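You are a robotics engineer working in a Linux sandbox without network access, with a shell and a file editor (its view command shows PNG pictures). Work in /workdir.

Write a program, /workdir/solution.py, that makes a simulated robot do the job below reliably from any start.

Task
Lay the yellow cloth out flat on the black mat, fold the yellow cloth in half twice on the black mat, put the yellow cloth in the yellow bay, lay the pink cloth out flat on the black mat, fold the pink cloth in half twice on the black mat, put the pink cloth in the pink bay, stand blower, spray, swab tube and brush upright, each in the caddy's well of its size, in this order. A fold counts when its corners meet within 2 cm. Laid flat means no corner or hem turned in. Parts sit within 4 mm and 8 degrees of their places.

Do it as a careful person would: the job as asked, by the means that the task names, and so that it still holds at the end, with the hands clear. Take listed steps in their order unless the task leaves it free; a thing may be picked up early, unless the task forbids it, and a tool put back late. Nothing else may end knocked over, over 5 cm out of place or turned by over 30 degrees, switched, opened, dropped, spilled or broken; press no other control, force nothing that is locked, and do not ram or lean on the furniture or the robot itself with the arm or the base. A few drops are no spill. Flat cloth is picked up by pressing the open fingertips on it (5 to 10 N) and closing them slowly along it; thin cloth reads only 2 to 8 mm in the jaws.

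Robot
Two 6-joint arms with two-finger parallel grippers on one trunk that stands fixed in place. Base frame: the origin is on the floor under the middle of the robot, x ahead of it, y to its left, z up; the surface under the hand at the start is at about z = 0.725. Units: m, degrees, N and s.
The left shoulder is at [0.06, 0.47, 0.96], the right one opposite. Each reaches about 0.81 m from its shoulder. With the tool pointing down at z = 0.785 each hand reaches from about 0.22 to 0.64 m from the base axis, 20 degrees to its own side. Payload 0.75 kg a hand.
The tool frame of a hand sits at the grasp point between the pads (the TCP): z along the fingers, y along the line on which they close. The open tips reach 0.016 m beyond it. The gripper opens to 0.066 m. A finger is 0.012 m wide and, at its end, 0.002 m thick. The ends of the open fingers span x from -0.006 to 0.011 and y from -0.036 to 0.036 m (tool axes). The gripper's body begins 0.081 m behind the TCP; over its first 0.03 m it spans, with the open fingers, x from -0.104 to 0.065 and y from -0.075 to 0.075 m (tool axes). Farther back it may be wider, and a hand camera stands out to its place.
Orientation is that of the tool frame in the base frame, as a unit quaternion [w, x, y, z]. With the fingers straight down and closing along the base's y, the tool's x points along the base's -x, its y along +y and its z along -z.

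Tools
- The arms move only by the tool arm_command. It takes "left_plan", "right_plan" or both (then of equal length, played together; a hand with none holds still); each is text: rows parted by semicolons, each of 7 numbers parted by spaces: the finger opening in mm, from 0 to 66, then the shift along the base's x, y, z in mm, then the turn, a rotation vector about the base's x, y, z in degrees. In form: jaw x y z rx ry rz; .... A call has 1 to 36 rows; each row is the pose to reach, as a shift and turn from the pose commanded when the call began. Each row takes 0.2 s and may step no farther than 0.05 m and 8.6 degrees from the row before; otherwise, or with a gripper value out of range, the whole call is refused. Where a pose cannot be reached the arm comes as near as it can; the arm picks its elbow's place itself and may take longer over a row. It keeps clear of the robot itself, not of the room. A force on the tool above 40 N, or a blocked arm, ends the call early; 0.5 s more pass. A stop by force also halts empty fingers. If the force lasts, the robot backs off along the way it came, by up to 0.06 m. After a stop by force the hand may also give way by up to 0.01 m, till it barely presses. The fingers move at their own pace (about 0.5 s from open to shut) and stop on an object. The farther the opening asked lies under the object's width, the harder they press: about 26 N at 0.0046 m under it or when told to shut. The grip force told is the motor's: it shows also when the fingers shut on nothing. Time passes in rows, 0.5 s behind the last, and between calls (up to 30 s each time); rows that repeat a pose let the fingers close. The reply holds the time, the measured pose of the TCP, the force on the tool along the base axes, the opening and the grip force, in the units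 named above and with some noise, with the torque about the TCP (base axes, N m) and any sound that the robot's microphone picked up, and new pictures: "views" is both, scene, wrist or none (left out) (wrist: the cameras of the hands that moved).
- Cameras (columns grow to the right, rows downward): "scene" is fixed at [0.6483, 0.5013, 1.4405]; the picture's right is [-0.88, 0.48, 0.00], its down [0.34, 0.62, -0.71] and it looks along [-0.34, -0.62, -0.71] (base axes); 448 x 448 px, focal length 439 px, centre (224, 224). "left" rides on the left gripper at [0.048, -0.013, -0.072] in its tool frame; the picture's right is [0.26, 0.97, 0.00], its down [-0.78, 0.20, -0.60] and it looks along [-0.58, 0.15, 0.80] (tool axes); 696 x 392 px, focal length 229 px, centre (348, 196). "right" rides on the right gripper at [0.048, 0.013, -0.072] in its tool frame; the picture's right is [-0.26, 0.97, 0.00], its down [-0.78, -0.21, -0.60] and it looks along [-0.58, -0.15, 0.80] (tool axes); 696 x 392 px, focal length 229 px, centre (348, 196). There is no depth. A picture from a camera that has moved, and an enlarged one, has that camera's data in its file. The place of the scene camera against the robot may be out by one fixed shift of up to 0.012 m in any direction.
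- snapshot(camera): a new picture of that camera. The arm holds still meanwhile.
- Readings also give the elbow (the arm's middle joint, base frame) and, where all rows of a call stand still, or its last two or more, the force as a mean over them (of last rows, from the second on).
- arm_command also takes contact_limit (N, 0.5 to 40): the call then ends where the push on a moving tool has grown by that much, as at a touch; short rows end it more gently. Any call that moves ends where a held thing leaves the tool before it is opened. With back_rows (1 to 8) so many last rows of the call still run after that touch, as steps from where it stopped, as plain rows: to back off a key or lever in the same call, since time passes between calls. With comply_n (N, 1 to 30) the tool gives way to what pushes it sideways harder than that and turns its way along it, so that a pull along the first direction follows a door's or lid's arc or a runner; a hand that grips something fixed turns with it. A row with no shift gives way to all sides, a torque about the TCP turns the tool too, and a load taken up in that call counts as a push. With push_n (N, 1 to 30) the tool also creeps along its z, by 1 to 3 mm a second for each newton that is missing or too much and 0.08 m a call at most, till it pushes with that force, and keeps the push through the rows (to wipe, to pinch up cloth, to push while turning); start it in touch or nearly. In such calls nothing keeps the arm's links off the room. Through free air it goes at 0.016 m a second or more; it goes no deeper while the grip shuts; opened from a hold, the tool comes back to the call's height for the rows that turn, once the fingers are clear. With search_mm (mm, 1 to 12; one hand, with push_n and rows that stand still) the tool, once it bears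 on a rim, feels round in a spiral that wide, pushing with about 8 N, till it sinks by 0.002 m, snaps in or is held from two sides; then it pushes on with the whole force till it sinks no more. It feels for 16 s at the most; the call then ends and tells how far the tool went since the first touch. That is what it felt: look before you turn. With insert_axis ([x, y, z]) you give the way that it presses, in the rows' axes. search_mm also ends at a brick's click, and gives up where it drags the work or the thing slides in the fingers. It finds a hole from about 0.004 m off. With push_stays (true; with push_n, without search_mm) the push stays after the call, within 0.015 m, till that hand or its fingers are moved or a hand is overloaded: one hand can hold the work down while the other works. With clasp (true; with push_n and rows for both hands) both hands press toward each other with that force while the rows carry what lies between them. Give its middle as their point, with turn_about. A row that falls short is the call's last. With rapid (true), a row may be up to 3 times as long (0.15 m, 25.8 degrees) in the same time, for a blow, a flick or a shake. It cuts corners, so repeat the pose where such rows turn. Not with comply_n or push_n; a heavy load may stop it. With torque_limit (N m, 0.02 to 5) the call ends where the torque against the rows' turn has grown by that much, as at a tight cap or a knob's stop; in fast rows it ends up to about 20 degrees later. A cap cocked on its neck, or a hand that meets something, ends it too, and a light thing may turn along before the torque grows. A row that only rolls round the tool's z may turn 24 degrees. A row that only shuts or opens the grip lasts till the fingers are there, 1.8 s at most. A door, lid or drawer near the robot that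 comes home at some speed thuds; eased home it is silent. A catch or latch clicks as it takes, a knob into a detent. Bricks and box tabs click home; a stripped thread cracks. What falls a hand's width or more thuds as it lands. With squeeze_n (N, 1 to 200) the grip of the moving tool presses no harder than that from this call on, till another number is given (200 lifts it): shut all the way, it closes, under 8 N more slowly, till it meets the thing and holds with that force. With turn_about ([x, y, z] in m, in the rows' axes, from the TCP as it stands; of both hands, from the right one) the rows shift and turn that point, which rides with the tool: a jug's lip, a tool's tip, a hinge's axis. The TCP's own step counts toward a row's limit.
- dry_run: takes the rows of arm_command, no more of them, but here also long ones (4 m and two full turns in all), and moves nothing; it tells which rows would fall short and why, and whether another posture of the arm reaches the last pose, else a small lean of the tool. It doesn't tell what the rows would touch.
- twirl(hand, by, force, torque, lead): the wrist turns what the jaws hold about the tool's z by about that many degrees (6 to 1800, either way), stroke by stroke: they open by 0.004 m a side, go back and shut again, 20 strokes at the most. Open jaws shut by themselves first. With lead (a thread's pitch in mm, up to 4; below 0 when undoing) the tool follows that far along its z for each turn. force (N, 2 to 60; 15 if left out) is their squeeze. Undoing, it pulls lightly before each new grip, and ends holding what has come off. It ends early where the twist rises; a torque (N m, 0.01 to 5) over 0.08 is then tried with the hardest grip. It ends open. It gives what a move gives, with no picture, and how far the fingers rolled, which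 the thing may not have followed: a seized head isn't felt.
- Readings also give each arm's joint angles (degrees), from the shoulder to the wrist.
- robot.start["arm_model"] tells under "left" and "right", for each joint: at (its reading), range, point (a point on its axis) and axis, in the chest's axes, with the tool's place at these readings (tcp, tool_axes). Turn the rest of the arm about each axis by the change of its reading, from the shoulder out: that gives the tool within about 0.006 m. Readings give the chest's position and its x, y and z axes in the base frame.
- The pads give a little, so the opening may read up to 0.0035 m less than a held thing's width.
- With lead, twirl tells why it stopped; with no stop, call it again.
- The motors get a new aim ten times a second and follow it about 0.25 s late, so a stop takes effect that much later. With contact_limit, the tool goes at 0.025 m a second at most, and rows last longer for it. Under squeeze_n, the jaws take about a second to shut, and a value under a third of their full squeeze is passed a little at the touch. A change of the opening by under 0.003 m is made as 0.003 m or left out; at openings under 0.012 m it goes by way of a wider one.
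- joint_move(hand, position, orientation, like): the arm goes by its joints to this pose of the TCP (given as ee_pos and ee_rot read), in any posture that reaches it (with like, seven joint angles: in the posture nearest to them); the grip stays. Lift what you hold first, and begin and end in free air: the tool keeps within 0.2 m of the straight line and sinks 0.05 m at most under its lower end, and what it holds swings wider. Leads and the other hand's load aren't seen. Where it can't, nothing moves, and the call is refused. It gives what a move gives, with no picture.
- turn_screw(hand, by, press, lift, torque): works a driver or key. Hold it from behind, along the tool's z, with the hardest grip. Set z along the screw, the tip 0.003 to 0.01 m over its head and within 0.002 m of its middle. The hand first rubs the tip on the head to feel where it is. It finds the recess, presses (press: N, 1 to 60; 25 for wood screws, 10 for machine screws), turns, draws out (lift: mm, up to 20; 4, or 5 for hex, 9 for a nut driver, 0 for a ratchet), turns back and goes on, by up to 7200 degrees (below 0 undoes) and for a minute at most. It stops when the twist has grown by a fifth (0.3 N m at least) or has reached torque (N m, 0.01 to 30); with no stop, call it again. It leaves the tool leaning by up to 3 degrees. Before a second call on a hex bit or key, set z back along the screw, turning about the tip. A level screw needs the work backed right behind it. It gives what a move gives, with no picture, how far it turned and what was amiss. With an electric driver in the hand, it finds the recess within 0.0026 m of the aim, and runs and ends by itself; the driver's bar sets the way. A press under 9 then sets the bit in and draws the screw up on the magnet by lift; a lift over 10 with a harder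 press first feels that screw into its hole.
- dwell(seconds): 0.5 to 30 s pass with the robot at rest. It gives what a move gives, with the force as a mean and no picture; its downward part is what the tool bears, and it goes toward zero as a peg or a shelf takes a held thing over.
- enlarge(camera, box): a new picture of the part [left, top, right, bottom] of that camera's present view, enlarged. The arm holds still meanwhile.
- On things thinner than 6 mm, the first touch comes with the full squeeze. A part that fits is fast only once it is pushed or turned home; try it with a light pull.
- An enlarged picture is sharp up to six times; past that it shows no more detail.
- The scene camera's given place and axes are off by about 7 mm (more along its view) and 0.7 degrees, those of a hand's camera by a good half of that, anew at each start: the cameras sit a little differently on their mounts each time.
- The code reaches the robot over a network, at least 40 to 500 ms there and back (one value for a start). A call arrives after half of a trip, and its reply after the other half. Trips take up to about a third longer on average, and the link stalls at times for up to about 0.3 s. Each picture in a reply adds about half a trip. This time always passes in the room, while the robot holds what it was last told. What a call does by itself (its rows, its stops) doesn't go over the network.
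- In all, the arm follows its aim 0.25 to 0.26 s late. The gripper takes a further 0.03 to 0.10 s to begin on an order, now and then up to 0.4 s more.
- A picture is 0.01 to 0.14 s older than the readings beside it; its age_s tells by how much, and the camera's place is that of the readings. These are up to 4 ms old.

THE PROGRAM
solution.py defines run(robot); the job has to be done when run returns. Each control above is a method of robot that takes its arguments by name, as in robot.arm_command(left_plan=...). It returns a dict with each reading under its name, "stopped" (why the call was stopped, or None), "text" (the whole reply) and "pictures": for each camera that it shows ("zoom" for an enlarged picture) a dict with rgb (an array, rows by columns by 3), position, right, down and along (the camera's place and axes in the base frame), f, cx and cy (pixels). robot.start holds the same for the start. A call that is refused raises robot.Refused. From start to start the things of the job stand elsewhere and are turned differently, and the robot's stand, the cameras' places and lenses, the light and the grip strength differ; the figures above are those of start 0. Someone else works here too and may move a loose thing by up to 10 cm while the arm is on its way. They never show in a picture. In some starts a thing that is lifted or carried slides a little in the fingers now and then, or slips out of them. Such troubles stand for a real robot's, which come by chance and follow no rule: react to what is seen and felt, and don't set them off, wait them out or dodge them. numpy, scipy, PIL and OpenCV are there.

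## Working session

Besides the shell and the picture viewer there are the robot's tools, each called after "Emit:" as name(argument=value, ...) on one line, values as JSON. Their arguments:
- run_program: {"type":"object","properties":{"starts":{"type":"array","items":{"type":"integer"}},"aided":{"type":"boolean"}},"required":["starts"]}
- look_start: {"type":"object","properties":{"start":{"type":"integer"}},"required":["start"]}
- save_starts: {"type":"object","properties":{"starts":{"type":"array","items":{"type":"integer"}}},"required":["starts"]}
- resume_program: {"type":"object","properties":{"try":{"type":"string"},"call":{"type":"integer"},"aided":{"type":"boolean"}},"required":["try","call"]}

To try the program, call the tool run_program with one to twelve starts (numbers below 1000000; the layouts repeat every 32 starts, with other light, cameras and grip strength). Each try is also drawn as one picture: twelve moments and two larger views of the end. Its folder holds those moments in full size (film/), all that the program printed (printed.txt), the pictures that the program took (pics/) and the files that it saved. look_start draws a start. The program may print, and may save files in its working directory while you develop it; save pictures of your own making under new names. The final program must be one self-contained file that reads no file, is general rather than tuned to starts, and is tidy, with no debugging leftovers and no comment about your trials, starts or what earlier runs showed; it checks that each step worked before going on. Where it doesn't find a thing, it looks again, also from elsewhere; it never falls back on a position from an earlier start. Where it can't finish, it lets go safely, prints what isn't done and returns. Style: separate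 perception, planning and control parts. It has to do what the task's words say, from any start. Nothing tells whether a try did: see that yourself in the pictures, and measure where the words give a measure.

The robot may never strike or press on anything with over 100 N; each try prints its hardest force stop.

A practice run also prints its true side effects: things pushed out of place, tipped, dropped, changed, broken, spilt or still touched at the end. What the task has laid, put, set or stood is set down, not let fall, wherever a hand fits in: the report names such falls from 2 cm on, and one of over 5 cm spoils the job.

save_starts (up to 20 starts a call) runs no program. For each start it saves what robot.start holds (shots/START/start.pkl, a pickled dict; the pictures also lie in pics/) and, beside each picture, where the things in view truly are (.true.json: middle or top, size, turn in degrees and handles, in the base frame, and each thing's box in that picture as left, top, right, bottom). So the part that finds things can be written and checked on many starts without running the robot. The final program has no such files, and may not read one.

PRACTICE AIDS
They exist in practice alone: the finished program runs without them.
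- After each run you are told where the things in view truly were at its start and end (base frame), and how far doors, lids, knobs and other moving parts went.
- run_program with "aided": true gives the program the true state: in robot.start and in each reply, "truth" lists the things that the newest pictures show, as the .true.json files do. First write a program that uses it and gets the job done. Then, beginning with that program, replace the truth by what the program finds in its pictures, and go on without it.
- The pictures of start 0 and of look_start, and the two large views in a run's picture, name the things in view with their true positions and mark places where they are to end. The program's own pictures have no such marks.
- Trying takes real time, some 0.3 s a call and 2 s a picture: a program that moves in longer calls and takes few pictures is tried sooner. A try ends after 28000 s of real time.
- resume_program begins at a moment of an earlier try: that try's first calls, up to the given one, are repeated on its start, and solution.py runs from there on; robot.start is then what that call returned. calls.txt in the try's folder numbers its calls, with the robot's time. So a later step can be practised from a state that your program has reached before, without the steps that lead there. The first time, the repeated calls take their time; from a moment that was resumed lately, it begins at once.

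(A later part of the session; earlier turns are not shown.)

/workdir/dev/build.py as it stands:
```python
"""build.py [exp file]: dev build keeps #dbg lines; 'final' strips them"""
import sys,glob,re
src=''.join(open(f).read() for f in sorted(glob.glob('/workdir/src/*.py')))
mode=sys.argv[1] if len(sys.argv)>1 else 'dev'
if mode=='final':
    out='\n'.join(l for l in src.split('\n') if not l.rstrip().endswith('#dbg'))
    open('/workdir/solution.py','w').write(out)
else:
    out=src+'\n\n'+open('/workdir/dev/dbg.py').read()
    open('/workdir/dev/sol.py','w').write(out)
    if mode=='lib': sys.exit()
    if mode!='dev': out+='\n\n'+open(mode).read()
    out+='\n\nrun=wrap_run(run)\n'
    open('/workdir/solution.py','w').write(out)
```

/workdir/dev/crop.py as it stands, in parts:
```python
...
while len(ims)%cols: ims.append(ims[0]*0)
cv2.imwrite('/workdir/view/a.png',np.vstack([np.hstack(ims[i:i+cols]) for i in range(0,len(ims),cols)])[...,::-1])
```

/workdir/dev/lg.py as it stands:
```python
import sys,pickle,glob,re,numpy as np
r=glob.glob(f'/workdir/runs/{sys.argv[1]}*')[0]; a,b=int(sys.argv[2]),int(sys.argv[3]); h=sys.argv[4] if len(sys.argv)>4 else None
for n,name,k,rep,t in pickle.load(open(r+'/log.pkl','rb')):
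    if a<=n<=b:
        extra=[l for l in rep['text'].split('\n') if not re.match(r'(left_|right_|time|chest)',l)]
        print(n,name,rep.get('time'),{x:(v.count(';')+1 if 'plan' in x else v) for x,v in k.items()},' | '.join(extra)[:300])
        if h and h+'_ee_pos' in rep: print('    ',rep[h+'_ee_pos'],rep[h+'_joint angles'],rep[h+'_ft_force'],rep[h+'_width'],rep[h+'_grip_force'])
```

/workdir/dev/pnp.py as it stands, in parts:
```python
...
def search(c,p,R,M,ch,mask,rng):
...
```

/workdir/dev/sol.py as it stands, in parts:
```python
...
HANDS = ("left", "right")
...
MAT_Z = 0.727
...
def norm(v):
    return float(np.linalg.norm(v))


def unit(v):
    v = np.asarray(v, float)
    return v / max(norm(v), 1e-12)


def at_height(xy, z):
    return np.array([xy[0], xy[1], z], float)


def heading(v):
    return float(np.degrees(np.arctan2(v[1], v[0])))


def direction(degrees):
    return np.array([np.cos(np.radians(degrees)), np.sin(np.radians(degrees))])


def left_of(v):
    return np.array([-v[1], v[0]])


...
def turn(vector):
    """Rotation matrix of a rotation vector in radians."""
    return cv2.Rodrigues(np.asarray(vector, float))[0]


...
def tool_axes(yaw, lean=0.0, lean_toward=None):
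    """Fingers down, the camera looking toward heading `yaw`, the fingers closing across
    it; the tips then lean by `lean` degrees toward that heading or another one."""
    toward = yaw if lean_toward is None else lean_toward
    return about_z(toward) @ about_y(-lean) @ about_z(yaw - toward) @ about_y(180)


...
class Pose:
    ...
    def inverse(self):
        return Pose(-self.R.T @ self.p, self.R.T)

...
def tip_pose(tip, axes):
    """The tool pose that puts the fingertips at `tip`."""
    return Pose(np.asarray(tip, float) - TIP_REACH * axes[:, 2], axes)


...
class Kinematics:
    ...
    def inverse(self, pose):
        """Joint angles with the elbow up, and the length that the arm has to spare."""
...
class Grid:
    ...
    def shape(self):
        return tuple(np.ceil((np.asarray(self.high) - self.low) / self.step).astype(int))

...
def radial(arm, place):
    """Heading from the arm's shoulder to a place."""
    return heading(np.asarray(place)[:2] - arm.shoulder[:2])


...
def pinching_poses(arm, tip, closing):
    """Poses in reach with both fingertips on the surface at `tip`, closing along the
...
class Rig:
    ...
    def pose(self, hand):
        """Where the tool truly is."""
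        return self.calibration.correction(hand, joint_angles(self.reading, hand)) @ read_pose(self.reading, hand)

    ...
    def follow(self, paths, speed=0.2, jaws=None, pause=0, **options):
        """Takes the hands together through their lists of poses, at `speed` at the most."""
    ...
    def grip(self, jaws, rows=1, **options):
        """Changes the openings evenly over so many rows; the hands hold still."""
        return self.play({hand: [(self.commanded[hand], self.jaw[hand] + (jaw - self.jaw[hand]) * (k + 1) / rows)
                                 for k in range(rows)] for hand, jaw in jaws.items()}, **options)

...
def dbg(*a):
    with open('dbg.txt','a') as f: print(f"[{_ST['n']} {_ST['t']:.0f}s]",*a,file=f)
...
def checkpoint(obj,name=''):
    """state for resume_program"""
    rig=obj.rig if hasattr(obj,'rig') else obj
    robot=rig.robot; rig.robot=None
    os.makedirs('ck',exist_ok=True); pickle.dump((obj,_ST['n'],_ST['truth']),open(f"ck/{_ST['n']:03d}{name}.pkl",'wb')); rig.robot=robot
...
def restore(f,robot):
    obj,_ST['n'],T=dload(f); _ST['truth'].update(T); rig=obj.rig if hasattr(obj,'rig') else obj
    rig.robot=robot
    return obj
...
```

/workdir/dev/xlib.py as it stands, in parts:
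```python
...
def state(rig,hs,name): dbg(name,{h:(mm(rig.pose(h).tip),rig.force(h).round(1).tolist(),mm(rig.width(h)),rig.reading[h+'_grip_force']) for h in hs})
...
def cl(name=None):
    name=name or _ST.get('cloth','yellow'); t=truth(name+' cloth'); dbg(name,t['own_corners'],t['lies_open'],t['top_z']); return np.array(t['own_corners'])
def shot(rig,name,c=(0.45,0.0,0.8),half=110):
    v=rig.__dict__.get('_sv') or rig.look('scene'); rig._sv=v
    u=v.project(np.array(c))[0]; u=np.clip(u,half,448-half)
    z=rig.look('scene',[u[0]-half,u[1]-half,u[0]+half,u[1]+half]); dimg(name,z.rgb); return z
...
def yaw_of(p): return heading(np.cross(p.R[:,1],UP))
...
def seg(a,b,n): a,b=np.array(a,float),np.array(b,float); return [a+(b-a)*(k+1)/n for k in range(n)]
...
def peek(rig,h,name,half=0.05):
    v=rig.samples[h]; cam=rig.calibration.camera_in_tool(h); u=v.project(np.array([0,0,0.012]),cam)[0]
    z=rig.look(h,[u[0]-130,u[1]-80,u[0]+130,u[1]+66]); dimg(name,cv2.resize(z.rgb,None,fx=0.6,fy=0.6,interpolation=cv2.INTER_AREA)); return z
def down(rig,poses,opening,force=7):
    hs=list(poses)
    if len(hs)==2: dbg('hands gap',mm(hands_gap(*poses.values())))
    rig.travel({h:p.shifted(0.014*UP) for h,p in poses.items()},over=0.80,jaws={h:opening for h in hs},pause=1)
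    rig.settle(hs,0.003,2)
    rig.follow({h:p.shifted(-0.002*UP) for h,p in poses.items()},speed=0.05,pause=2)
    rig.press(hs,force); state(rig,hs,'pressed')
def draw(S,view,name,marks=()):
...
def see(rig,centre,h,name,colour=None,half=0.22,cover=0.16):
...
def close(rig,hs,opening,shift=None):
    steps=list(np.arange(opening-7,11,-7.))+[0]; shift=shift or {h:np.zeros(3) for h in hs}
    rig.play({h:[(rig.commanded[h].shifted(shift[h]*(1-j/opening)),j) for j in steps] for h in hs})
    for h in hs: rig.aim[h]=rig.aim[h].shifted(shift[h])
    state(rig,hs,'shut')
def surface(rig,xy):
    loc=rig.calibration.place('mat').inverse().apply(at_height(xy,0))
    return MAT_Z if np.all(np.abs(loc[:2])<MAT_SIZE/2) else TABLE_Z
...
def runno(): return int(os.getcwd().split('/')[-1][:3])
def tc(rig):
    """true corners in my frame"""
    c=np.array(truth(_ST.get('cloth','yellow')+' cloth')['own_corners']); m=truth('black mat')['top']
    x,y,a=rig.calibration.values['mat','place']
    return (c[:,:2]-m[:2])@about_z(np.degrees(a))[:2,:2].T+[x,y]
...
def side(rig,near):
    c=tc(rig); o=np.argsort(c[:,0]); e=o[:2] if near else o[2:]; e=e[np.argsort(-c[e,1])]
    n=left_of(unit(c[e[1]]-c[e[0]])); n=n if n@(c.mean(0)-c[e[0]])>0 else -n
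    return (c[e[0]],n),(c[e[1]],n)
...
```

```bash
cd /workdir && for n in 018 019 020 021; do grep -h 'FOLD\|laid\|shut\|yellow\|real\|STOP' runs/${n}_*/dbg.txt | cut -c1-200; done; python3 - <<'E'
import cv2,glob,numpy as np
rows=[]
for n in ('018','019','020','021'):
    ims=[]
    for f in sorted(glob.glob(f'/workdir/runs/{n}_*/d/*.png')):
        im=cv2.imread(f); k=300/im.shape[0]; im=cv2.resize(im,None,fx=k,fy=k,interpolation=cv2.INTER_AREA)[:299]
        if im.shape[1]>400: c=im.shape[1]//2; im=im[:,c-170:c+170].copy()
        cv2.putText(im,n+f.split('/')[-1][3:-4],(2,11),0,0.4,(255,255,0),1); ims.append(im)
    rows.append(np.hstack(ims))
W=max(r.shape[1] for r in rows)
cv2.imwrite('/workdir/view/a.png',np.vstack([np.pad(r,((0,0),(0,W-r.shape[1]),(0,0))) for r in rows]))
E
```

```text
[192 0s] FOLD True par 40 0.0 0.02 0.1
[201 331s] shut {'left': ([326.4, 23.8, 728.6], [-3.1, 6.2, 8.8], 3.2, 13.5), 'right': ([327.0, -140.8, 732.0], [-1.2, -5.2, 8.2], 2.4, 13.5)}
[201 331s] yellow [[0.308, 0.024, 0.727], [0.31, -0.143, 0.728], [0.546, -0.183, 0.732], [0.541, 0.069, 0.739]] 0.89 0.742
[204 334s] yellow [[0.407, 0.03, 0.821], [0.408, -0.142, 0.82], [0.546, -0.182, 0.732], [0.541, 0.069, 0.739]] 0.55 0.834
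[209 339s] laid {'left': ([527.1, 31.6, 738.3], [-0.9, -0.8, -1.8], 3.2, 13.2), 'right': ([531.2, -139.6, 737.1], [4.0, 3.8, -1.4], 2.6, 13.9)}
[209 339s] yellow [[0.509, 0.031, 0.733], [0.514, -0.142, 0.735], [0.547, -0.183, 0.735], [0.544, 0.068, 0.74]] 0.41 0.748
[215 345s] yellow [[0.508, 0.05, 0.735], [0.503, -0.158, 0.736], [0.547, -0.183, 0.733], [0.548, 0.07, 0.737]] 0.41 0.75
[216 345s] real time 60 cpu 2
[192 0s] FOLD True hem 36 -0.008 0.015 0.1
[199 328s] shut {'left': ([327.5, 41.0, 730.3], [-4.4, 2.6, 7.9], 3.8, 5.6), 'right': ([328.0, -155.3, 733.4], [-3.7, -1.4, 6.8], 3.2, 13.6)}
[199 328s] yellow [[0.326, 0.056, 0.748], [0.326, -0.16, 0.741], [0.542, -0.185, 0.732], [0.539, 0.067, 0.739]] 0.91 0.748
[202 331s] yellow [[0.426, 0.06, 0.842], [0.429, -0.16, 0.83], [0.542, -0.185, 0.732], [0.539, 0.067, 0.739]] 0.52 0.842
[207 336s] laid {'left': ([533.2, 48.0, 738.3], [-1.5, 0.6, -1.7], 2.0, 32.8), 'right': ([537.1, -156.8, 739.0], [-1.6, -2.2, 0.2], 2.6, 11.8)}
[207 336s] yellow [[0.525, 0.062, 0.756], [0.533, -0.16, 0.748], [0.546, -0.184, 0.732], [0.546, 0.067, 0.738]] 0.46 0.756
[213 342s] yellow [[0.505, 0.062, 0.744], [0.558, -0.166, 0.738], [0.546, -0.184, 0.731], [0.545, 0.067, 0.739]] 0.47 0.75
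[214 342s] real time 71 cpu 1
[192 0s] FOLD False par 40 0.0 0.02 0.1
[197 326s] shut {'left': ([540.7, 33.1, 732.7], [-5.6, 6.1, 8.0], 2.4, 9.0), 'right': ([538.6, -144.6, 730.2], [-5.7, -4.2, 8.2], 2.4, 10.7)}
[197 326s] yellow [[0.309, 0.07, 0.726], [0.312, -0.175, 0.734], [0.551, -0.148, 0.739], [0.54, 0.037, 0.738]] 0.9 0.748
[200 329s] yellow [[0.307, 0.067, 0.726], [0.31, -0.175, 0.733], [0.443, -0.15, 0.835], [0.431, 0.04, 0.828]] 0.52 0.844
[205 334s] laid {'left': ([322.4, 37.7, 742.0], [-0.3, -3.4, 1.1], 2.4, 8.8), 'right': ([325.1, -147.7, 742.1], [-2.2, 3.7, 0.5], 2.4, 10.7)}
[205 334s] yellow [[0.304, 0.071, 0.726], [0.31, -0.175, 0.734], [0.338, -0.152, 0.749], [0.324, 0.04, 0.747]] 0.39 0.759
[211 340s] yellow [[0.305, 0.073, 0.726], [0.309, -0.178, 0.732], [0.346, -0.165, 0.744], [0.324, 0.051, 0.746]] 0.4 0.753
[212 340s] real time 58 cpu 1
[192 0s] FOLD False hem 36 -0.008 0.015 0.1
[200 329s] shut {'left': ([530.1, 54.3, 732.9], [6.6, -3.0, 5.9], 2.8, 5.2), 'right': ([534.7, -163.2, 732.5], [6.2, 1.8, 6.4], 7.0, 15.2)}
[200 329s] yellow [[0.311, 0.07, 0.726], [0.31, -0.175, 0.734], [0.53, -0.173, 0.743], [0.526, 0.056, 0.739]] 0.92 0.743
[203 332s] yellow [[0.31, 0.069, 0.726], [0.31, -0.175, 0.734], [0.418, -0.171, 0.84], [0.417, 0.054, 0.832]] 0.5 0.84
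[208 337s] laid {'left': ([320.5, 55.5, 742.1], [-0.5, -0.4, 1.0], 2.6, 3.4), 'right': ([321.1, -165.0, 741.2], [-1.2, 0.7, 1.1], 7.0, 14.4)}
[208 337s] yellow [[0.3, 0.073, 0.728], [0.309, -0.175, 0.733], [0.315, -0.175, 0.751], [0.316, 0.056, 0.75]] 0.45 0.751
[214 343s] yellow [[0.3, 0.072, 0.726], [0.309, -0.174, 0.734], [0.323, -0.173, 0.756], [0.327, 0.055, 0.752]] 0.45 0.756
[215 343s] real time 58 cpu 1
```

View /workdir/view/a.png

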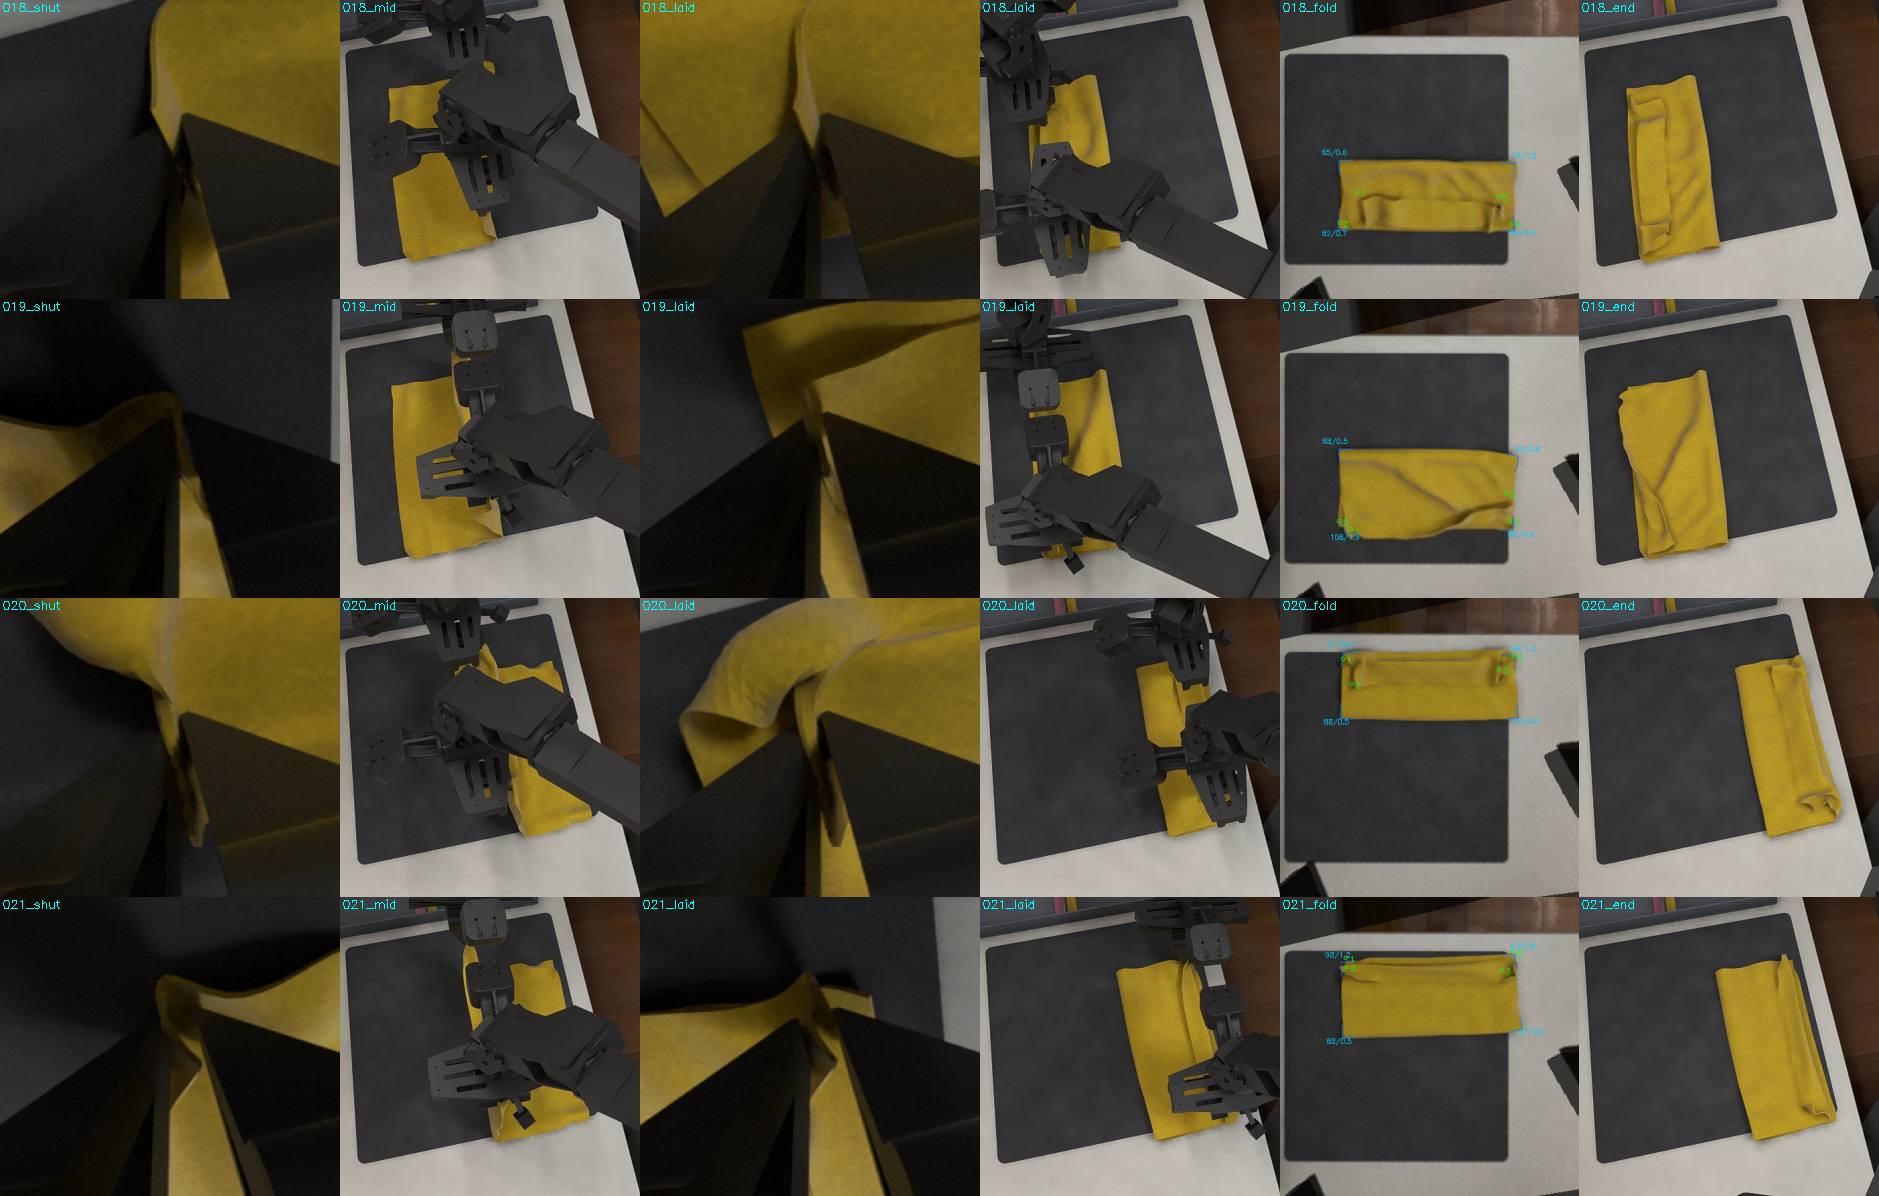

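```bash
cd /workdir && cat >> dev/xlib.py <<'E'
def spin(pose,axis,deg):
    """turn about a horizontal axis through the tips"""
    return tip_pose(pose.tip,turn(at_height(unit(axis),0)*np.radians(deg))@pose.R)
def reach_lean(arm,pose):
    r=radial(arm,pose.tip)
    for l in range(0,70,2):
        p=spin(pose,left_of(direction(r)),-l)
        if arm.inverse(p)[1]>0.012: break
    return p
def aimed(rig,h,tip,yaw,lean=0,toward=0):
    return reach_lean(rig.kinematics[h],tip_pose(tip,tool_axes(yaw,lean,toward)))
def grid_rows(pat,hgt=300):
    pass
E
cat > dev/rows.py <<'E'
"""rows.py height grep imgpat RUN... : one row of pictures per run"""
import cv2,glob,numpy as np,sys,re
H=int(sys.argv[1]); rows=[]
for n in sys.argv[4:]:
  for r in sorted(glob.glob(f'/workdir/runs/{n}*')):
    print('==',r.split('/')[-1])
    for l in open(r+'/dbg.txt'):
        if re.search(sys.argv[2]+'|STOP|Error|REFUSED',l): print(l.rstrip()[:210].replace("'","").replace(', ',' '))
    ims=[]
    for f in sorted(glob.glob(r+'/d/*.png')):
        if not re.search(sys.argv[3],f.split('/')[-1]): continue
        im=cv2.imread(f); k=H/im.shape[0]; im=cv2.resize(im,None,fx=k,fy=k,interpolation=cv2.INTER_AREA)[:H-1]
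        if im.shape[1]>1.3*H: c=im.shape[1]//2; im=im[:,c-int(H*.6):c+int(H*.6)].copy()
        cv2.putText(im,r.split('/')[-1].replace('_start','.')+' '+f.split('/')[-1][:-4],(2,11),0,0.4,(255,255,0),1); ims.append(im)
    if ims: rows.append(np.hstack(ims))
W=max(r.shape[1] for r in rows); lim=max(W,1800); out=[]; cur=None
for r in rows:
    if cur is not None and cur.shape[1]+r.shape[1]<=lim: cur=np.hstack([cur,r])
    else:
        if cur is not None: out.append(cur)
        cur=r
out.append(cur); W=max(r.shape[1] for r in out)
cv2.imwrite('/workdir/view/a.png',np.vstack([np.pad(r,((0,0),(0,W-r.shape[1]),(0,0))) for r in out]))
E
cat > dev/x14.py <<'E'
exec(open('/workdir/dev/xlib.py').read())
def midfold(rig,opening,inset,lean,sweep):
    dbg('FOLD',opening,inset,lean,sweep)
    (a,n),(b,_)=side(rig,True); (c,_),(d,_)=side(rig,False)
    L,Rr=(a+c)/2,(b+d)/2; u=unit(Rr-L); P={}
    for h,xy,clo in (('left',L+u*inset,heading(c-a)),('right',Rr-u*inset,heading(d-b))):
        tip=at_height(xy,surface(rig,xy)); q=pinching_poses(rig.kinematics[h],tip,clo)[0][1]; P[h]=tip_pose(tip,tool_axes(yaw_of(q),12))
    down(rig,P,opening); close(rig,HANDS,opening); cl()
    yaw={h:yaw_of(P[h]) for h in HANDS}; gap=norm(rig.pose('left').tip-rig.pose('right').tip)
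    def go(W,**k):
        return rig.follow({h:[reach_lean(rig.kinematics[h],spin(tip_pose([x,y+sg*g/2,z],tool_axes(-90*sg,12)),[0,1],-l)) for x,y,z,g,l in W] for h,sg in zip(HANDS,(1,-1))},**k)
    m=(L+Rr)/2; A=np.array([*m,MAT_Z+0.01,gap,0]); B=np.array([m[0],m[1],MAT_Z+0.15,gap+0.01,0]); C=np.array([0.52,-0.07,MAT_Z+0.135,gap+0.01,0]); D=np.array([0.37,-0.07,MAT_Z+0.012,gap,lean])
    go(seg(A,B,3),speed=0.1,pause=1); state(rig,HANDS,'up'); cl(); go(seg(B,C,2),speed=0.1,pause=2);  cl(); shot(rig,'hang',(0.5,-0.05,0.78),80)
    go(seg(C,D,6),speed=0.1,pause=1); state(rig,HANDS,'laid'); cl()
    rig.grip({h:16 for h in HANDS},1)
    E=D+[-sweep,0,0.003,0,0]; go([E,E+[-0.01,0,0.05,0,0]],speed=0.08)
    S=see(rig,(0.44,-0.07),'right','fold',half=0.17); draw(S,S.view,'fold'); shot(rig,'end',(0.43,-0.05,0.76),70); checkpoint(rig)
def run(robot):
    rig=restore('/workdir/runs/017_start200/ck/192.pkl',robot)
    midfold(rig,*[(40,0.02,45,0.03),(30,0.03,30,0.03)][(runno()-22)%2])
E
python3 dev/build.py dev/x14.py
```

```text
(no output)
```

Emit:
resume_program(try="017_start200", call=192, aided=true)

```text
start 200: the program ran to its end; ended at 349 s after 16 calls; force stops 0; side effects: none; picture: runs/022_start200/film.png
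truly, at the start (base frame, m): yellow cloth middle [0.483, 0.14, 0.74], its own corners [[0.381, 0.099, 0.726], [0.451, 0.147, 0.726], [0.557, 0.076, 0.727], [0.478, 0.23, 0.727]], 29% lying open; black mat top [0.45, -0.1, 0.727], turned -90.0 degrees; yellow bay top [0.396, -0.37, 0.729], turned -90.0 degrees; pink cloth middle [0.42, 0.264, 0.741], its own corners [[0.429, 0.337, 0.726], [0.504, 0.282, 0.726], [0.403, 0.32, 0.729], [0.329, 0.294, 0.726]], 27% lying open; pink bay top [0.564, -0.37, 0.729], turned -90.0 degrees; air blower middle [0.302, -0.55, 0.777], turned -26.0 degrees; screen spray middle [0.397, -0.565, 0.777], turned 86.0 degrees; swab tube middle [0.486, -0.576, 0.764], turned -156.0 degrees; dusting brush middle [0.591, -0.569, 0.769], turned -117.0 degrees; cleaning caddy middle [0.48, -0.395, 0.739], turned -90.0 degrees
truly, at the end (base frame, m): yellow cloth middle [0.426, -0.07, 0.73], its own corners [[0.484, 0.053, 0.738], [0.481, -0.194, 0.73], [0.479, -0.197, 0.74], [0.476, 0.049, 0.746]], 50% lying open; black mat top [0.45, -0.1, 0.727], turned -90.0 degrees; yellow bay top [0.396, -0.37, 0.729], turned -90.0 degrees; pink cloth middle [0.42, 0.263, 0.741], its own corners [[0.429, 0.337, 0.726], [0.506, 0.282, 0.726], [0.404, 0.322, 0.729], [0.329, 0.294, 0.726]], 27% lying open; pink bay top [0.564, -0.37, 0.729], turned -90.0 degrees; air blower middle [0.302, -0.55, 0.777], turned -26.0 degrees; screen spray middle [0.397, -0.565, 0.777], turned 86.0 degrees; swab tube middle [0.486, -0.576, 0.764], turned -156.0 degrees; dusting brush middle [0.591, -0.569, 0.769], turned -117.0 degrees; array drive middle [0.365, 0.473, 0.783], turned -90.0 degrees; array drive middle [0.365, 0.501, 0.783], turned -90.0 degrees;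 array drive middle [0.365, 0.529, 0.783], turned -90.0 degrees; memory module middle [0.484, 0.459, 0.748], turned -90.0 degrees; boot stick middle [0.52, 0.458, 0.753], turned -90.0 degrees; array drive middle [0.365, 0.557, 0.783], turned -90.0 degrees; drive rack middle [0.365, 0.515, 0.74], turned -90.0 degrees
```

Emit:
resume_program(try="017_start200", call=192, aided=true)

```text
start 200: the program ran to its end; ended at 342 s after 15 calls; force stops 0; side effects: none; picture: runs/023_start200/film.png
truly, at the start (base frame, m): yellow cloth middle [0.483, 0.14, 0.74], its own corners [[0.381, 0.099, 0.726], [0.451, 0.147, 0.726], [0.557, 0.076, 0.727], [0.478, 0.23, 0.727]], 29% lying open; black mat top [0.45, -0.1, 0.727], turned -90.0 degrees; yellow bay top [0.396, -0.37, 0.729], turned -90.0 degrees; pink cloth middle [0.42, 0.264, 0.741], its own corners [[0.429, 0.337, 0.726], [0.504, 0.282, 0.726], [0.403, 0.32, 0.729], [0.329, 0.294, 0.726]], 27% lying open; pink bay top [0.564, -0.37, 0.729], turned -90.0 degrees; air blower middle [0.302, -0.55, 0.777], turned -26.0 degrees; screen spray middle [0.397, -0.565, 0.777], turned 86.0 degrees; swab tube middle [0.486, -0.576, 0.764], turned -156.0 degrees; dusting brush middle [0.591, -0.569, 0.769], turned -117.0 degrees; cleaning caddy middle [0.48, -0.395, 0.739], turned -90.0 degrees
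truly, at the end (base frame, m): yellow cloth middle [0.422, -0.069, 0.732], its own corners [[0.474, 0.059, 0.739], [0.48, -0.187, 0.728], [0.466, -0.203, 0.734], [0.474, 0.046, 0.743]], 49% lying open; black mat top [0.45, -0.1, 0.727], turned -90.0 degrees; yellow bay top [0.396, -0.37, 0.729], turned -90.0 degrees; pink cloth middle [0.42, 0.263, 0.741], its own corners [[0.429, 0.337, 0.726], [0.506, 0.282, 0.726], [0.404, 0.322, 0.729], [0.329, 0.294, 0.726]], 27% lying open; pink bay top [0.564, -0.37, 0.729], turned -90.0 degrees; air blower middle [0.302, -0.55, 0.777], turned -26.0 degrees; screen spray middle [0.397, -0.565, 0.777], turned 86.0 degrees; swab tube middle [0.486, -0.576, 0.764], turned -156.0 degrees; dusting brush middle [0.591, -0.569, 0.769], turned -117.0 degrees; array drive middle [0.365, 0.473, 0.783], turned -90.0 degrees; array drive middle [0.365, 0.501, 0.783], turned -90.0 degrees; array drive middle [0.365, 0.529, 0.783], turned -90.0 degrees; array drive middle [0.365, 0.557, 0.783], turned -90.0 degrees; memory module middle [0.484, 0.459, 0.748], turned -90.0 degrees; drive rack middle [0.365, 0.515, 0.74], turned -90.0 degrees; boot stick middle [0.52, 0.458, 0.753], turned -90.0 degrees
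```

```bash
cd /workdir && python3 dev/rows.py 400 'FOLD|laid|shut|up |yellow' . 022 023
```

```text
== 022_start200
[192 0s] FOLD 40 0.02 45 0.03
[199 334s] shut {left: ([431.6 43.5 730.7] [0.4 0.3 6.8] 1.8 32.9) right: ([434.3 -155.7 732.7] [0.8 0.7 4.0] 2.8 6.1)}
[199 334s] yellow [[0.317 0.067 0.727] [0.323 -0.178 0.733] [0.54 -0.182 0.733] [0.532 0.07 0.739]] 0.86 0.743
[200 337s] up {left: ([430.9 44.9 869.6] [0.3 0.0 -1.8] 1.8 32.8) right: ([431.3 -158.3 872.7] [-0.5 -0.2 -2.0] 2.8 6.0)}
[200 337s] yellow [[0.427 0.063 0.752] [0.426 -0.177 0.757] [0.437 -0.183 0.757] [0.444 0.064 0.76]] 0.11 0.881
[201 339s] yellow [[0.517 0.049 0.739] [0.51 -0.189 0.74] [0.519 -0.195 0.74] [0.543 0.048 0.748]] 0.12 0.866
[203 342s] laid {left: ([373.1 28.4 739.9] [0.5 0.3 1.9] 1.8 33.1) right: ([367.0 -168.3 735.8] [0.5 1.9 0.7] 2.6 6.0)}
[203 342s] yellow [[0.484 0.053 0.737] [0.481 -0.194 0.73] [0.478 -0.198 0.74] [0.476 0.049 0.747]] 0.49 0.751
[207 349s] yellow [[0.484 0.053 0.738] [0.481 -0.194 0.73] [0.479 -0.197 0.74] [0.476 0.049 0.746]] 0.5 0.746
== 023_start200
[192 0s] FOLD 30 0.03 30 0.03
[198 327s] shut {left: ([429.8 34.4 730.6] [-2.6 3.0 5.7] 1.6 32.8) right: ([435.2 -145.8 732.6] [1.1 0.7 6.1] 1.2 32.7)}
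[198 327s] yellow [[0.31 0.063 0.729] [0.316 -0.178 0.733] [0.527 -0.188 0.733] [0.522 0.062 0.739]] 0.84 0.746
[199 330s] up {left: ([426.1 33.9 869.4] [0.0 -0.8 -2.0] 1.6 32.9) right: ([428.8 -146.9 872.9] [-0.1 0.5 -1.5] 1.2 33.1)}
[199 330s] yellow [[0.404 0.067 0.756] [0.388 -0.169 0.753] [0.425 -0.19 0.774] [0.427 0.055 0.757]] 0.15 0.881
[200 332s] yellow [[0.513 0.052 0.74] [0.48 -0.182 0.737] [0.521 -0.203 0.758] [0.53 0.039 0.745]] 0.14 0.865
[202 335s] laid {left: ([370.8 19.0 740.8] [0.7 -1.2 0.7] 1.6 33.5) right: ([367.7 -156.2 737.9] [-0.2 0.9 1.0] 1.2 32.3)}
[202 335s] yellow [[0.474 0.059 0.739] [0.48 -0.186 0.728] [0.465 -0.203 0.732] [0.474 0.046 0.744]] 0.47 0.756
[206 341s] yellow [[0.474 0.059 0.739] [0.48 -0.187 0.728] [0.466 -0.203 0.734] [0.474 0.046 0.743]] 0.49 0.747
```

View /workdir/view/a.png

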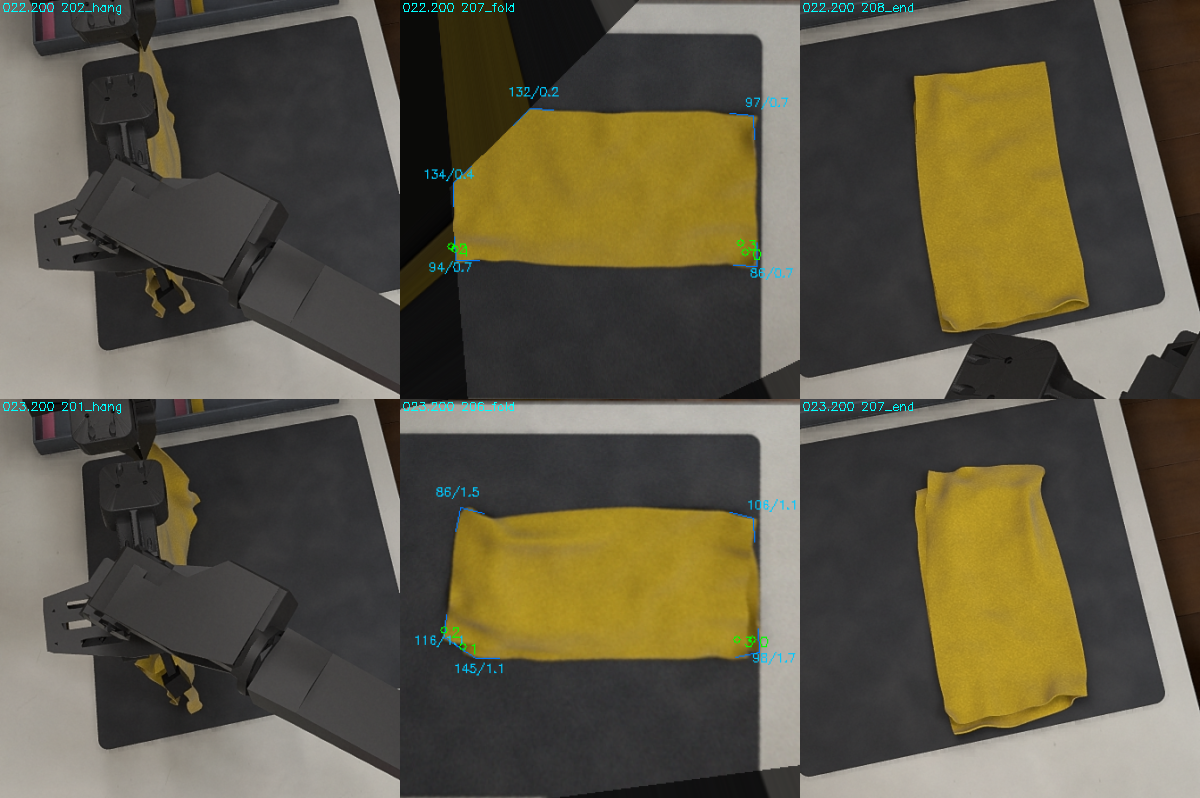

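```bash
cd /workdir && ls runs/022_start200/ck && python3 dev/lg.py 022 203 208 right | cut -c1-330; cat > dev/x15.py <<'E'
exec(open('/workdir/dev/xlib.py').read())
def fold2(rig,opening,force,off,lean,sweep):
    dbg('FOLD',opening,force,off,lean,sweep); h='right'; arm=rig.kinematics[h]
    c=tc(rig); o=np.argsort(c[:,1]); Rr,L=c[o[:2]].mean(0),c[o[2:]].mean(0); u=unit(L-Rr); n=-left_of(u)
    xy=(L+Rr)/2-n*(0.0575+off); P=pinching_poses(arm,at_height(xy,MAT_Z),heading(u))[0][1]
    down(rig,{h:P},opening,force); close(rig,[h],opening); cl(); peek(rig,h,'shut')
    def go(W,**k): return rig.follow({h:[aimed(rig,h,[x,y,z],yw,l,0) for x,y,z,yw,l in W]},**k)
    A=np.array([*xy,MAT_Z+0.01,yaw_of(P),0]); B=A+[0,0,0.14,0,0]; C=np.array([0.53,-0.12,MAT_Z+0.135,90,0]); D=np.array([0.38,-0.12,MAT_Z+0.014,90,lean])
    go(seg(A,B,3),speed=0.1,pause=1); state(rig,[h],'up'); cl(); shot(rig,'up',(0.43,-0.05,0.78),70); go(seg(B,C,4),speed=0.1,pause=2);  cl(); shot(rig,'hang',(0.53,-0.12,0.78),70)
    go(seg(C,D,6),speed=0.1,pause=1); state(rig,[h],'laid'); cl()
    rig.grip({h:18},1)
    E=D+[-sweep,0,0.003,0,0]; go([E,E+[-0.01,0,0.05,0,0]],speed=0.08)
    S=see(rig,(0.44,-0.12),'right','fold',half=0.12,cover=0.1); draw(S,S.view,'fold'); shot(rig,'end',(0.44,-0.12,0.74),50); checkpoint(rig)
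def run(robot):
    rig=restore('/workdir/runs/022_start200/ck/208.pkl',robot)
    fold2(rig,*[(45,8,0.0,45,0.03),(62,10,0.0,45,0.03)][(runno()-24)%2])
E
python3 dev/build.py dev/x15.py
```

```text
208.pkl
203 arm_command 342.2 {'left_plan': 12, 'right_plan': 12} left joints allow a turn about the tool's z of: [220.0, -120.0] | right joints allow a turn about the tool's z of: [90.0, -260.0]
     [0.3628, -0.1793, 0.7478] [56.3, 33.7, 0.0, 129.6, -124.4, 33.5, 86.0] [0.5, 1.9, 0.7] 0.0026 6.0
204 arm_command 343.2 {'left_plan': 1, 'right_plan': 1} left joints allow a turn about the tool's z of: [220.0, -120.0] | right joints allow a turn about the tool's z of: [90.0, -260.0]
     [0.3647, -0.1795, 0.7496] [56.2, 33.5, 0.0, 129.6, -124.6, 33.9, 86.0] [-0.3, -1.3, 8.9] 0.0146 0.0
205 arm_command 345.0 {'left_plan': 6, 'right_plan': 6} left joints allow a turn about the tool's z of: [50.0, -130.0] | right joints allow a turn about the tool's z of: [100.0, -40.0]
     [0.3263, -0.1792, 0.804] [62.6, 20.8, 0.0, 135.6, -108.2, 32.6, 74.2] [0.8, 1.8, -1.5] 0.0156 0.1
206 arm_command 348.7 {'right_plan': 20, 'left_plan': 20} right hand out of reach, approached as far as the arm can: row 14 (row 14: joint 6 at its end (1 is at the shoulder); short by 0.025 m and 8.0 degrees) | left joints allow a turn about the tool's z of: [180.0, -160.0] | right joints allow a turn about the tool's z of: [0.
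     [0.2484, -0.0542, 1.0734] [57.5, 2.7, 0.0, 89.5, -159.1, -64.8, 174.9] [-0.1, -0.7, -2.2] 0.0656 0.0
207 enlarge None {'camera': 'right', 'box': [0, 0, 310, 181]} 2.17 times; it has an f, cx and cy of its own
208 enlarge None {'camera': 'scene', 'box': [106, 199, 246, 339]} 3.20 times; it has an f, cx and cy of its own
```

Emit:
resume_program(try="022_start200", call=208, aided=true)

```text
start 200: the program ran to its end; ended at 370 s after 19 calls; force stops 0; side effects: none; picture: runs/024_start200/film.png
truly, at the start (base frame, m): yellow cloth middle [0.483, 0.14, 0.74], its own corners [[0.381, 0.099, 0.726], [0.451, 0.147, 0.726], [0.557, 0.076, 0.727], [0.478, 0.23, 0.727]], 29% lying open; black mat top [0.45, -0.1, 0.727], turned -90.0 degrees; yellow bay top [0.396, -0.37, 0.729], turned -90.0 degrees; pink cloth middle [0.42, 0.264, 0.741], its own corners [[0.429, 0.337, 0.726], [0.504, 0.282, 0.726], [0.403, 0.32, 0.729], [0.329, 0.294, 0.726]], 27% lying open; pink bay top [0.564, -0.37, 0.729], turned -90.0 degrees; air blower middle [0.302, -0.55, 0.777], turned -26.0 degrees; screen spray middle [0.397, -0.565, 0.777], turned 86.0 degrees; swab tube middle [0.486, -0.576, 0.764], turned -156.0 degrees; dusting brush middle [0.591, -0.569, 0.769], turned -117.0 degrees; cleaning caddy middle [0.48, -0.395, 0.739], turned -90.0 degrees
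truly, at the end (base frame, m): yellow cloth middle [0.426, -0.07, 0.73], its own corners [[0.484, 0.053, 0.738], [0.481, -0.194, 0.73], [0.479, -0.197, 0.74], [0.476, 0.049, 0.746]], 50% lying open; black mat top [0.45, -0.1, 0.727], turned -90.0 degrees; yellow bay top [0.396, -0.37, 0.729], turned -90.0 degrees; pink cloth middle [0.42, 0.263, 0.741], its own corners [[0.429, 0.337, 0.726], [0.506, 0.282, 0.726], [0.404, 0.322, 0.729], [0.329, 0.294, 0.726]], 27% lying open; pink bay top [0.564, -0.37, 0.729], turned -90.0 degrees; air blower middle [0.302, -0.55, 0.777], turned -26.0 degrees; screen spray middle [0.397, -0.565, 0.777], turned 86.0 degrees; swab tube middle [0.486, -0.576, 0.764], turned -156.0 degrees; dusting brush middle [0.591, -0.569, 0.769], turned -117.0 degrees; array drive middle [0.365, 0.473, 0.783], turned -90.0 degrees; array drive middle [0.365, 0.501, 0.783], turned -90.0 degrees; array drive middle [0.365, 0.529, 0.783], turned -90.0 degrees; memory module middle [0.484, 0.459, 0.748], turned -90.0 degrees; boot stick middle [0.52, 0.458, 0.753], turned -90.0 degrees; array drive middle [0.365, 0.557, 0.783], turned -90.0 degrees; drive rack middle [0.365, 0.515, 0.74], turned -90.0 degrees
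```

Emit:
resume_program(try="022_start200", call=208, aided=true)

```text
start 200: the program ran to its end; ended at 370 s after 18 calls; force stops 0; side effects: none; picture: runs/025_start200/film.png
truly, at the start (base frame, m): yellow cloth middle [0.483, 0.14, 0.74], its own corners [[0.381, 0.099, 0.726], [0.451, 0.147, 0.726], [0.557, 0.076, 0.727], [0.478, 0.23, 0.727]], 29% lying open; black mat top [0.45, -0.1, 0.727], turned -90.0 degrees; yellow bay top [0.396, -0.37, 0.729], turned -90.0 degrees; pink cloth middle [0.42, 0.264, 0.741], its own corners [[0.429, 0.337, 0.726], [0.504, 0.282, 0.726], [0.403, 0.32, 0.729], [0.329, 0.294, 0.726]], 27% lying open; pink bay top [0.564, -0.37, 0.729], turned -90.0 degrees; air blower middle [0.302, -0.55, 0.777], turned -26.0 degrees; screen spray middle [0.397, -0.565, 0.777], turned 86.0 degrees; swab tube middle [0.486, -0.576, 0.764], turned -156.0 degrees; dusting brush middle [0.591, -0.569, 0.769], turned -117.0 degrees; cleaning caddy middle [0.48, -0.395, 0.739], turned -90.0 degrees
truly, at the end (base frame, m): yellow cloth middle [0.426, -0.07, 0.73], its own corners [[0.484, 0.053, 0.738], [0.481, -0.194, 0.73], [0.479, -0.197, 0.74], [0.476, 0.049, 0.746]], 50% lying open; black mat top [0.45, -0.1, 0.727], turned -90.0 degrees; yellow bay top [0.396, -0.37, 0.729], turned -90.0 degrees; pink cloth middle [0.42, 0.263, 0.741], its own corners [[0.429, 0.337, 0.726], [0.506, 0.282, 0.726], [0.404, 0.322, 0.729], [0.329, 0.294, 0.726]], 27% lying open; pink bay top [0.564, -0.37, 0.729], turned -90.0 degrees; air blower middle [0.302, -0.55, 0.777], turned -26.0 degrees; screen spray middle [0.397, -0.565, 0.777], turned 86.0 degrees; swab tube middle [0.486, -0.576, 0.764], turned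 -156.0 degrees; dusting brush middle [0.591, -0.569, 0.769], turned -117.0 degrees; array drive middle [0.365, 0.473, 0.783], turned -90.0 degrees; array drive middle [0.365, 0.501, 0.783], turned -90.0 degrees; array drive middle [0.365, 0.529, 0.783], turned -90.0 degrees; memory module middle [0.484, 0.459, 0.748], turned -90.0 degrees; boot stick middle [0.52, 0.458, 0.753], turned -90.0 degrees; array drive middle [0.365, 0.557, 0.783], turned -90.0 degrees; drive rack middle [0.365, 0.515, 0.74], turned -90.0 degrees
```

```bash
cd /workdir && python3 dev/rows.py 340 'FOLD|laid|shut|up |yellow' . 024 025
```

```text
== 024_start200
[208 0s] FOLD 45 8 0.0 45 0.03
[216 359s] shut {right: ([288.5 -57.2 977.2] [0.6 0.6 0.5] 0.0 25.5)}
[216 359s] yellow [[0.484 0.053 0.738] [0.481 -0.194 0.73] [0.479 -0.197 0.74] [0.476 0.049 0.746]] 0.5 0.746
[218 361s] up {right: ([289.1 -56.1 1022.4] [-0.4 0.6 -2.2] 0.0 25.9)}
[218 361s] yellow [[0.484 0.053 0.738] [0.481 -0.194 0.73] [0.479 -0.197 0.74] [0.476 0.049 0.746]] 0.5 0.746
[220 363s] yellow [[0.484 0.053 0.738] [0.481 -0.194 0.73] [0.479 -0.197 0.74] [0.476 0.049 0.746]] 0.5 0.746
[222 366s] laid {right: ([232.0 -98.9 914.2] [1.9 3.0 1.1] 0.0 25.9)}
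[222 366s] yellow [[0.484 0.053 0.738] [0.481 -0.194 0.73] [0.479 -0.197 0.74] [0.476 0.049 0.746]] 0.5 0.746
[226 370s] yellow [[0.484 0.053 0.738] [0.481 -0.194 0.73] [0.479 -0.197 0.74] [0.476 0.049 0.746]] 0.5 0.746
== 025_start200
[208 0s] FOLD 62 10 0.0 45 0.03
[215 358s] shut {right: ([287.6 -56.9 978.8] [0.6 0.8 0.8] 0.0 25.8)}
[215 358s] yellow [[0.484 0.053 0.738] [0.481 -0.194 0.73] [0.479 -0.197 0.74] [0.476 0.049 0.746]] 0.5 0.746
[217 360s] up {right: ([289.5 -55.0 1023.2] [0.2 -0.3 -1.8] 0.0 25.5)}
[217 360s] yellow [[0.484 0.053 0.738] [0.481 -0.194 0.73] [0.479 -0.197 0.74] [0.476 0.049 0.746]] 0.5 0.746
[219 362s] yellow [[0.484 0.053 0.738] [0.481 -0.194 0.73] [0.479 -0.197 0.74] [0.476 0.049 0.746]] 0.5 0.746
[221 365s] laid {right: ([232.4 -99.2 914.6] [2.2 1.8 0.4] 0.0 25.7)}
[221 365s] yellow [[0.484 0.053 0.738] [0.481 -0.194 0.73] [0.479 -0.197 0.74] [0.476 0.049 0.746]] 0.5 0.746
[225 369s] yellow [[0.484 0.053 0.738] [0.481 -0.194 0.73] [0.479 -0.197 0.74] [0.476 0.049 0.746]] 0.5 0.746
```

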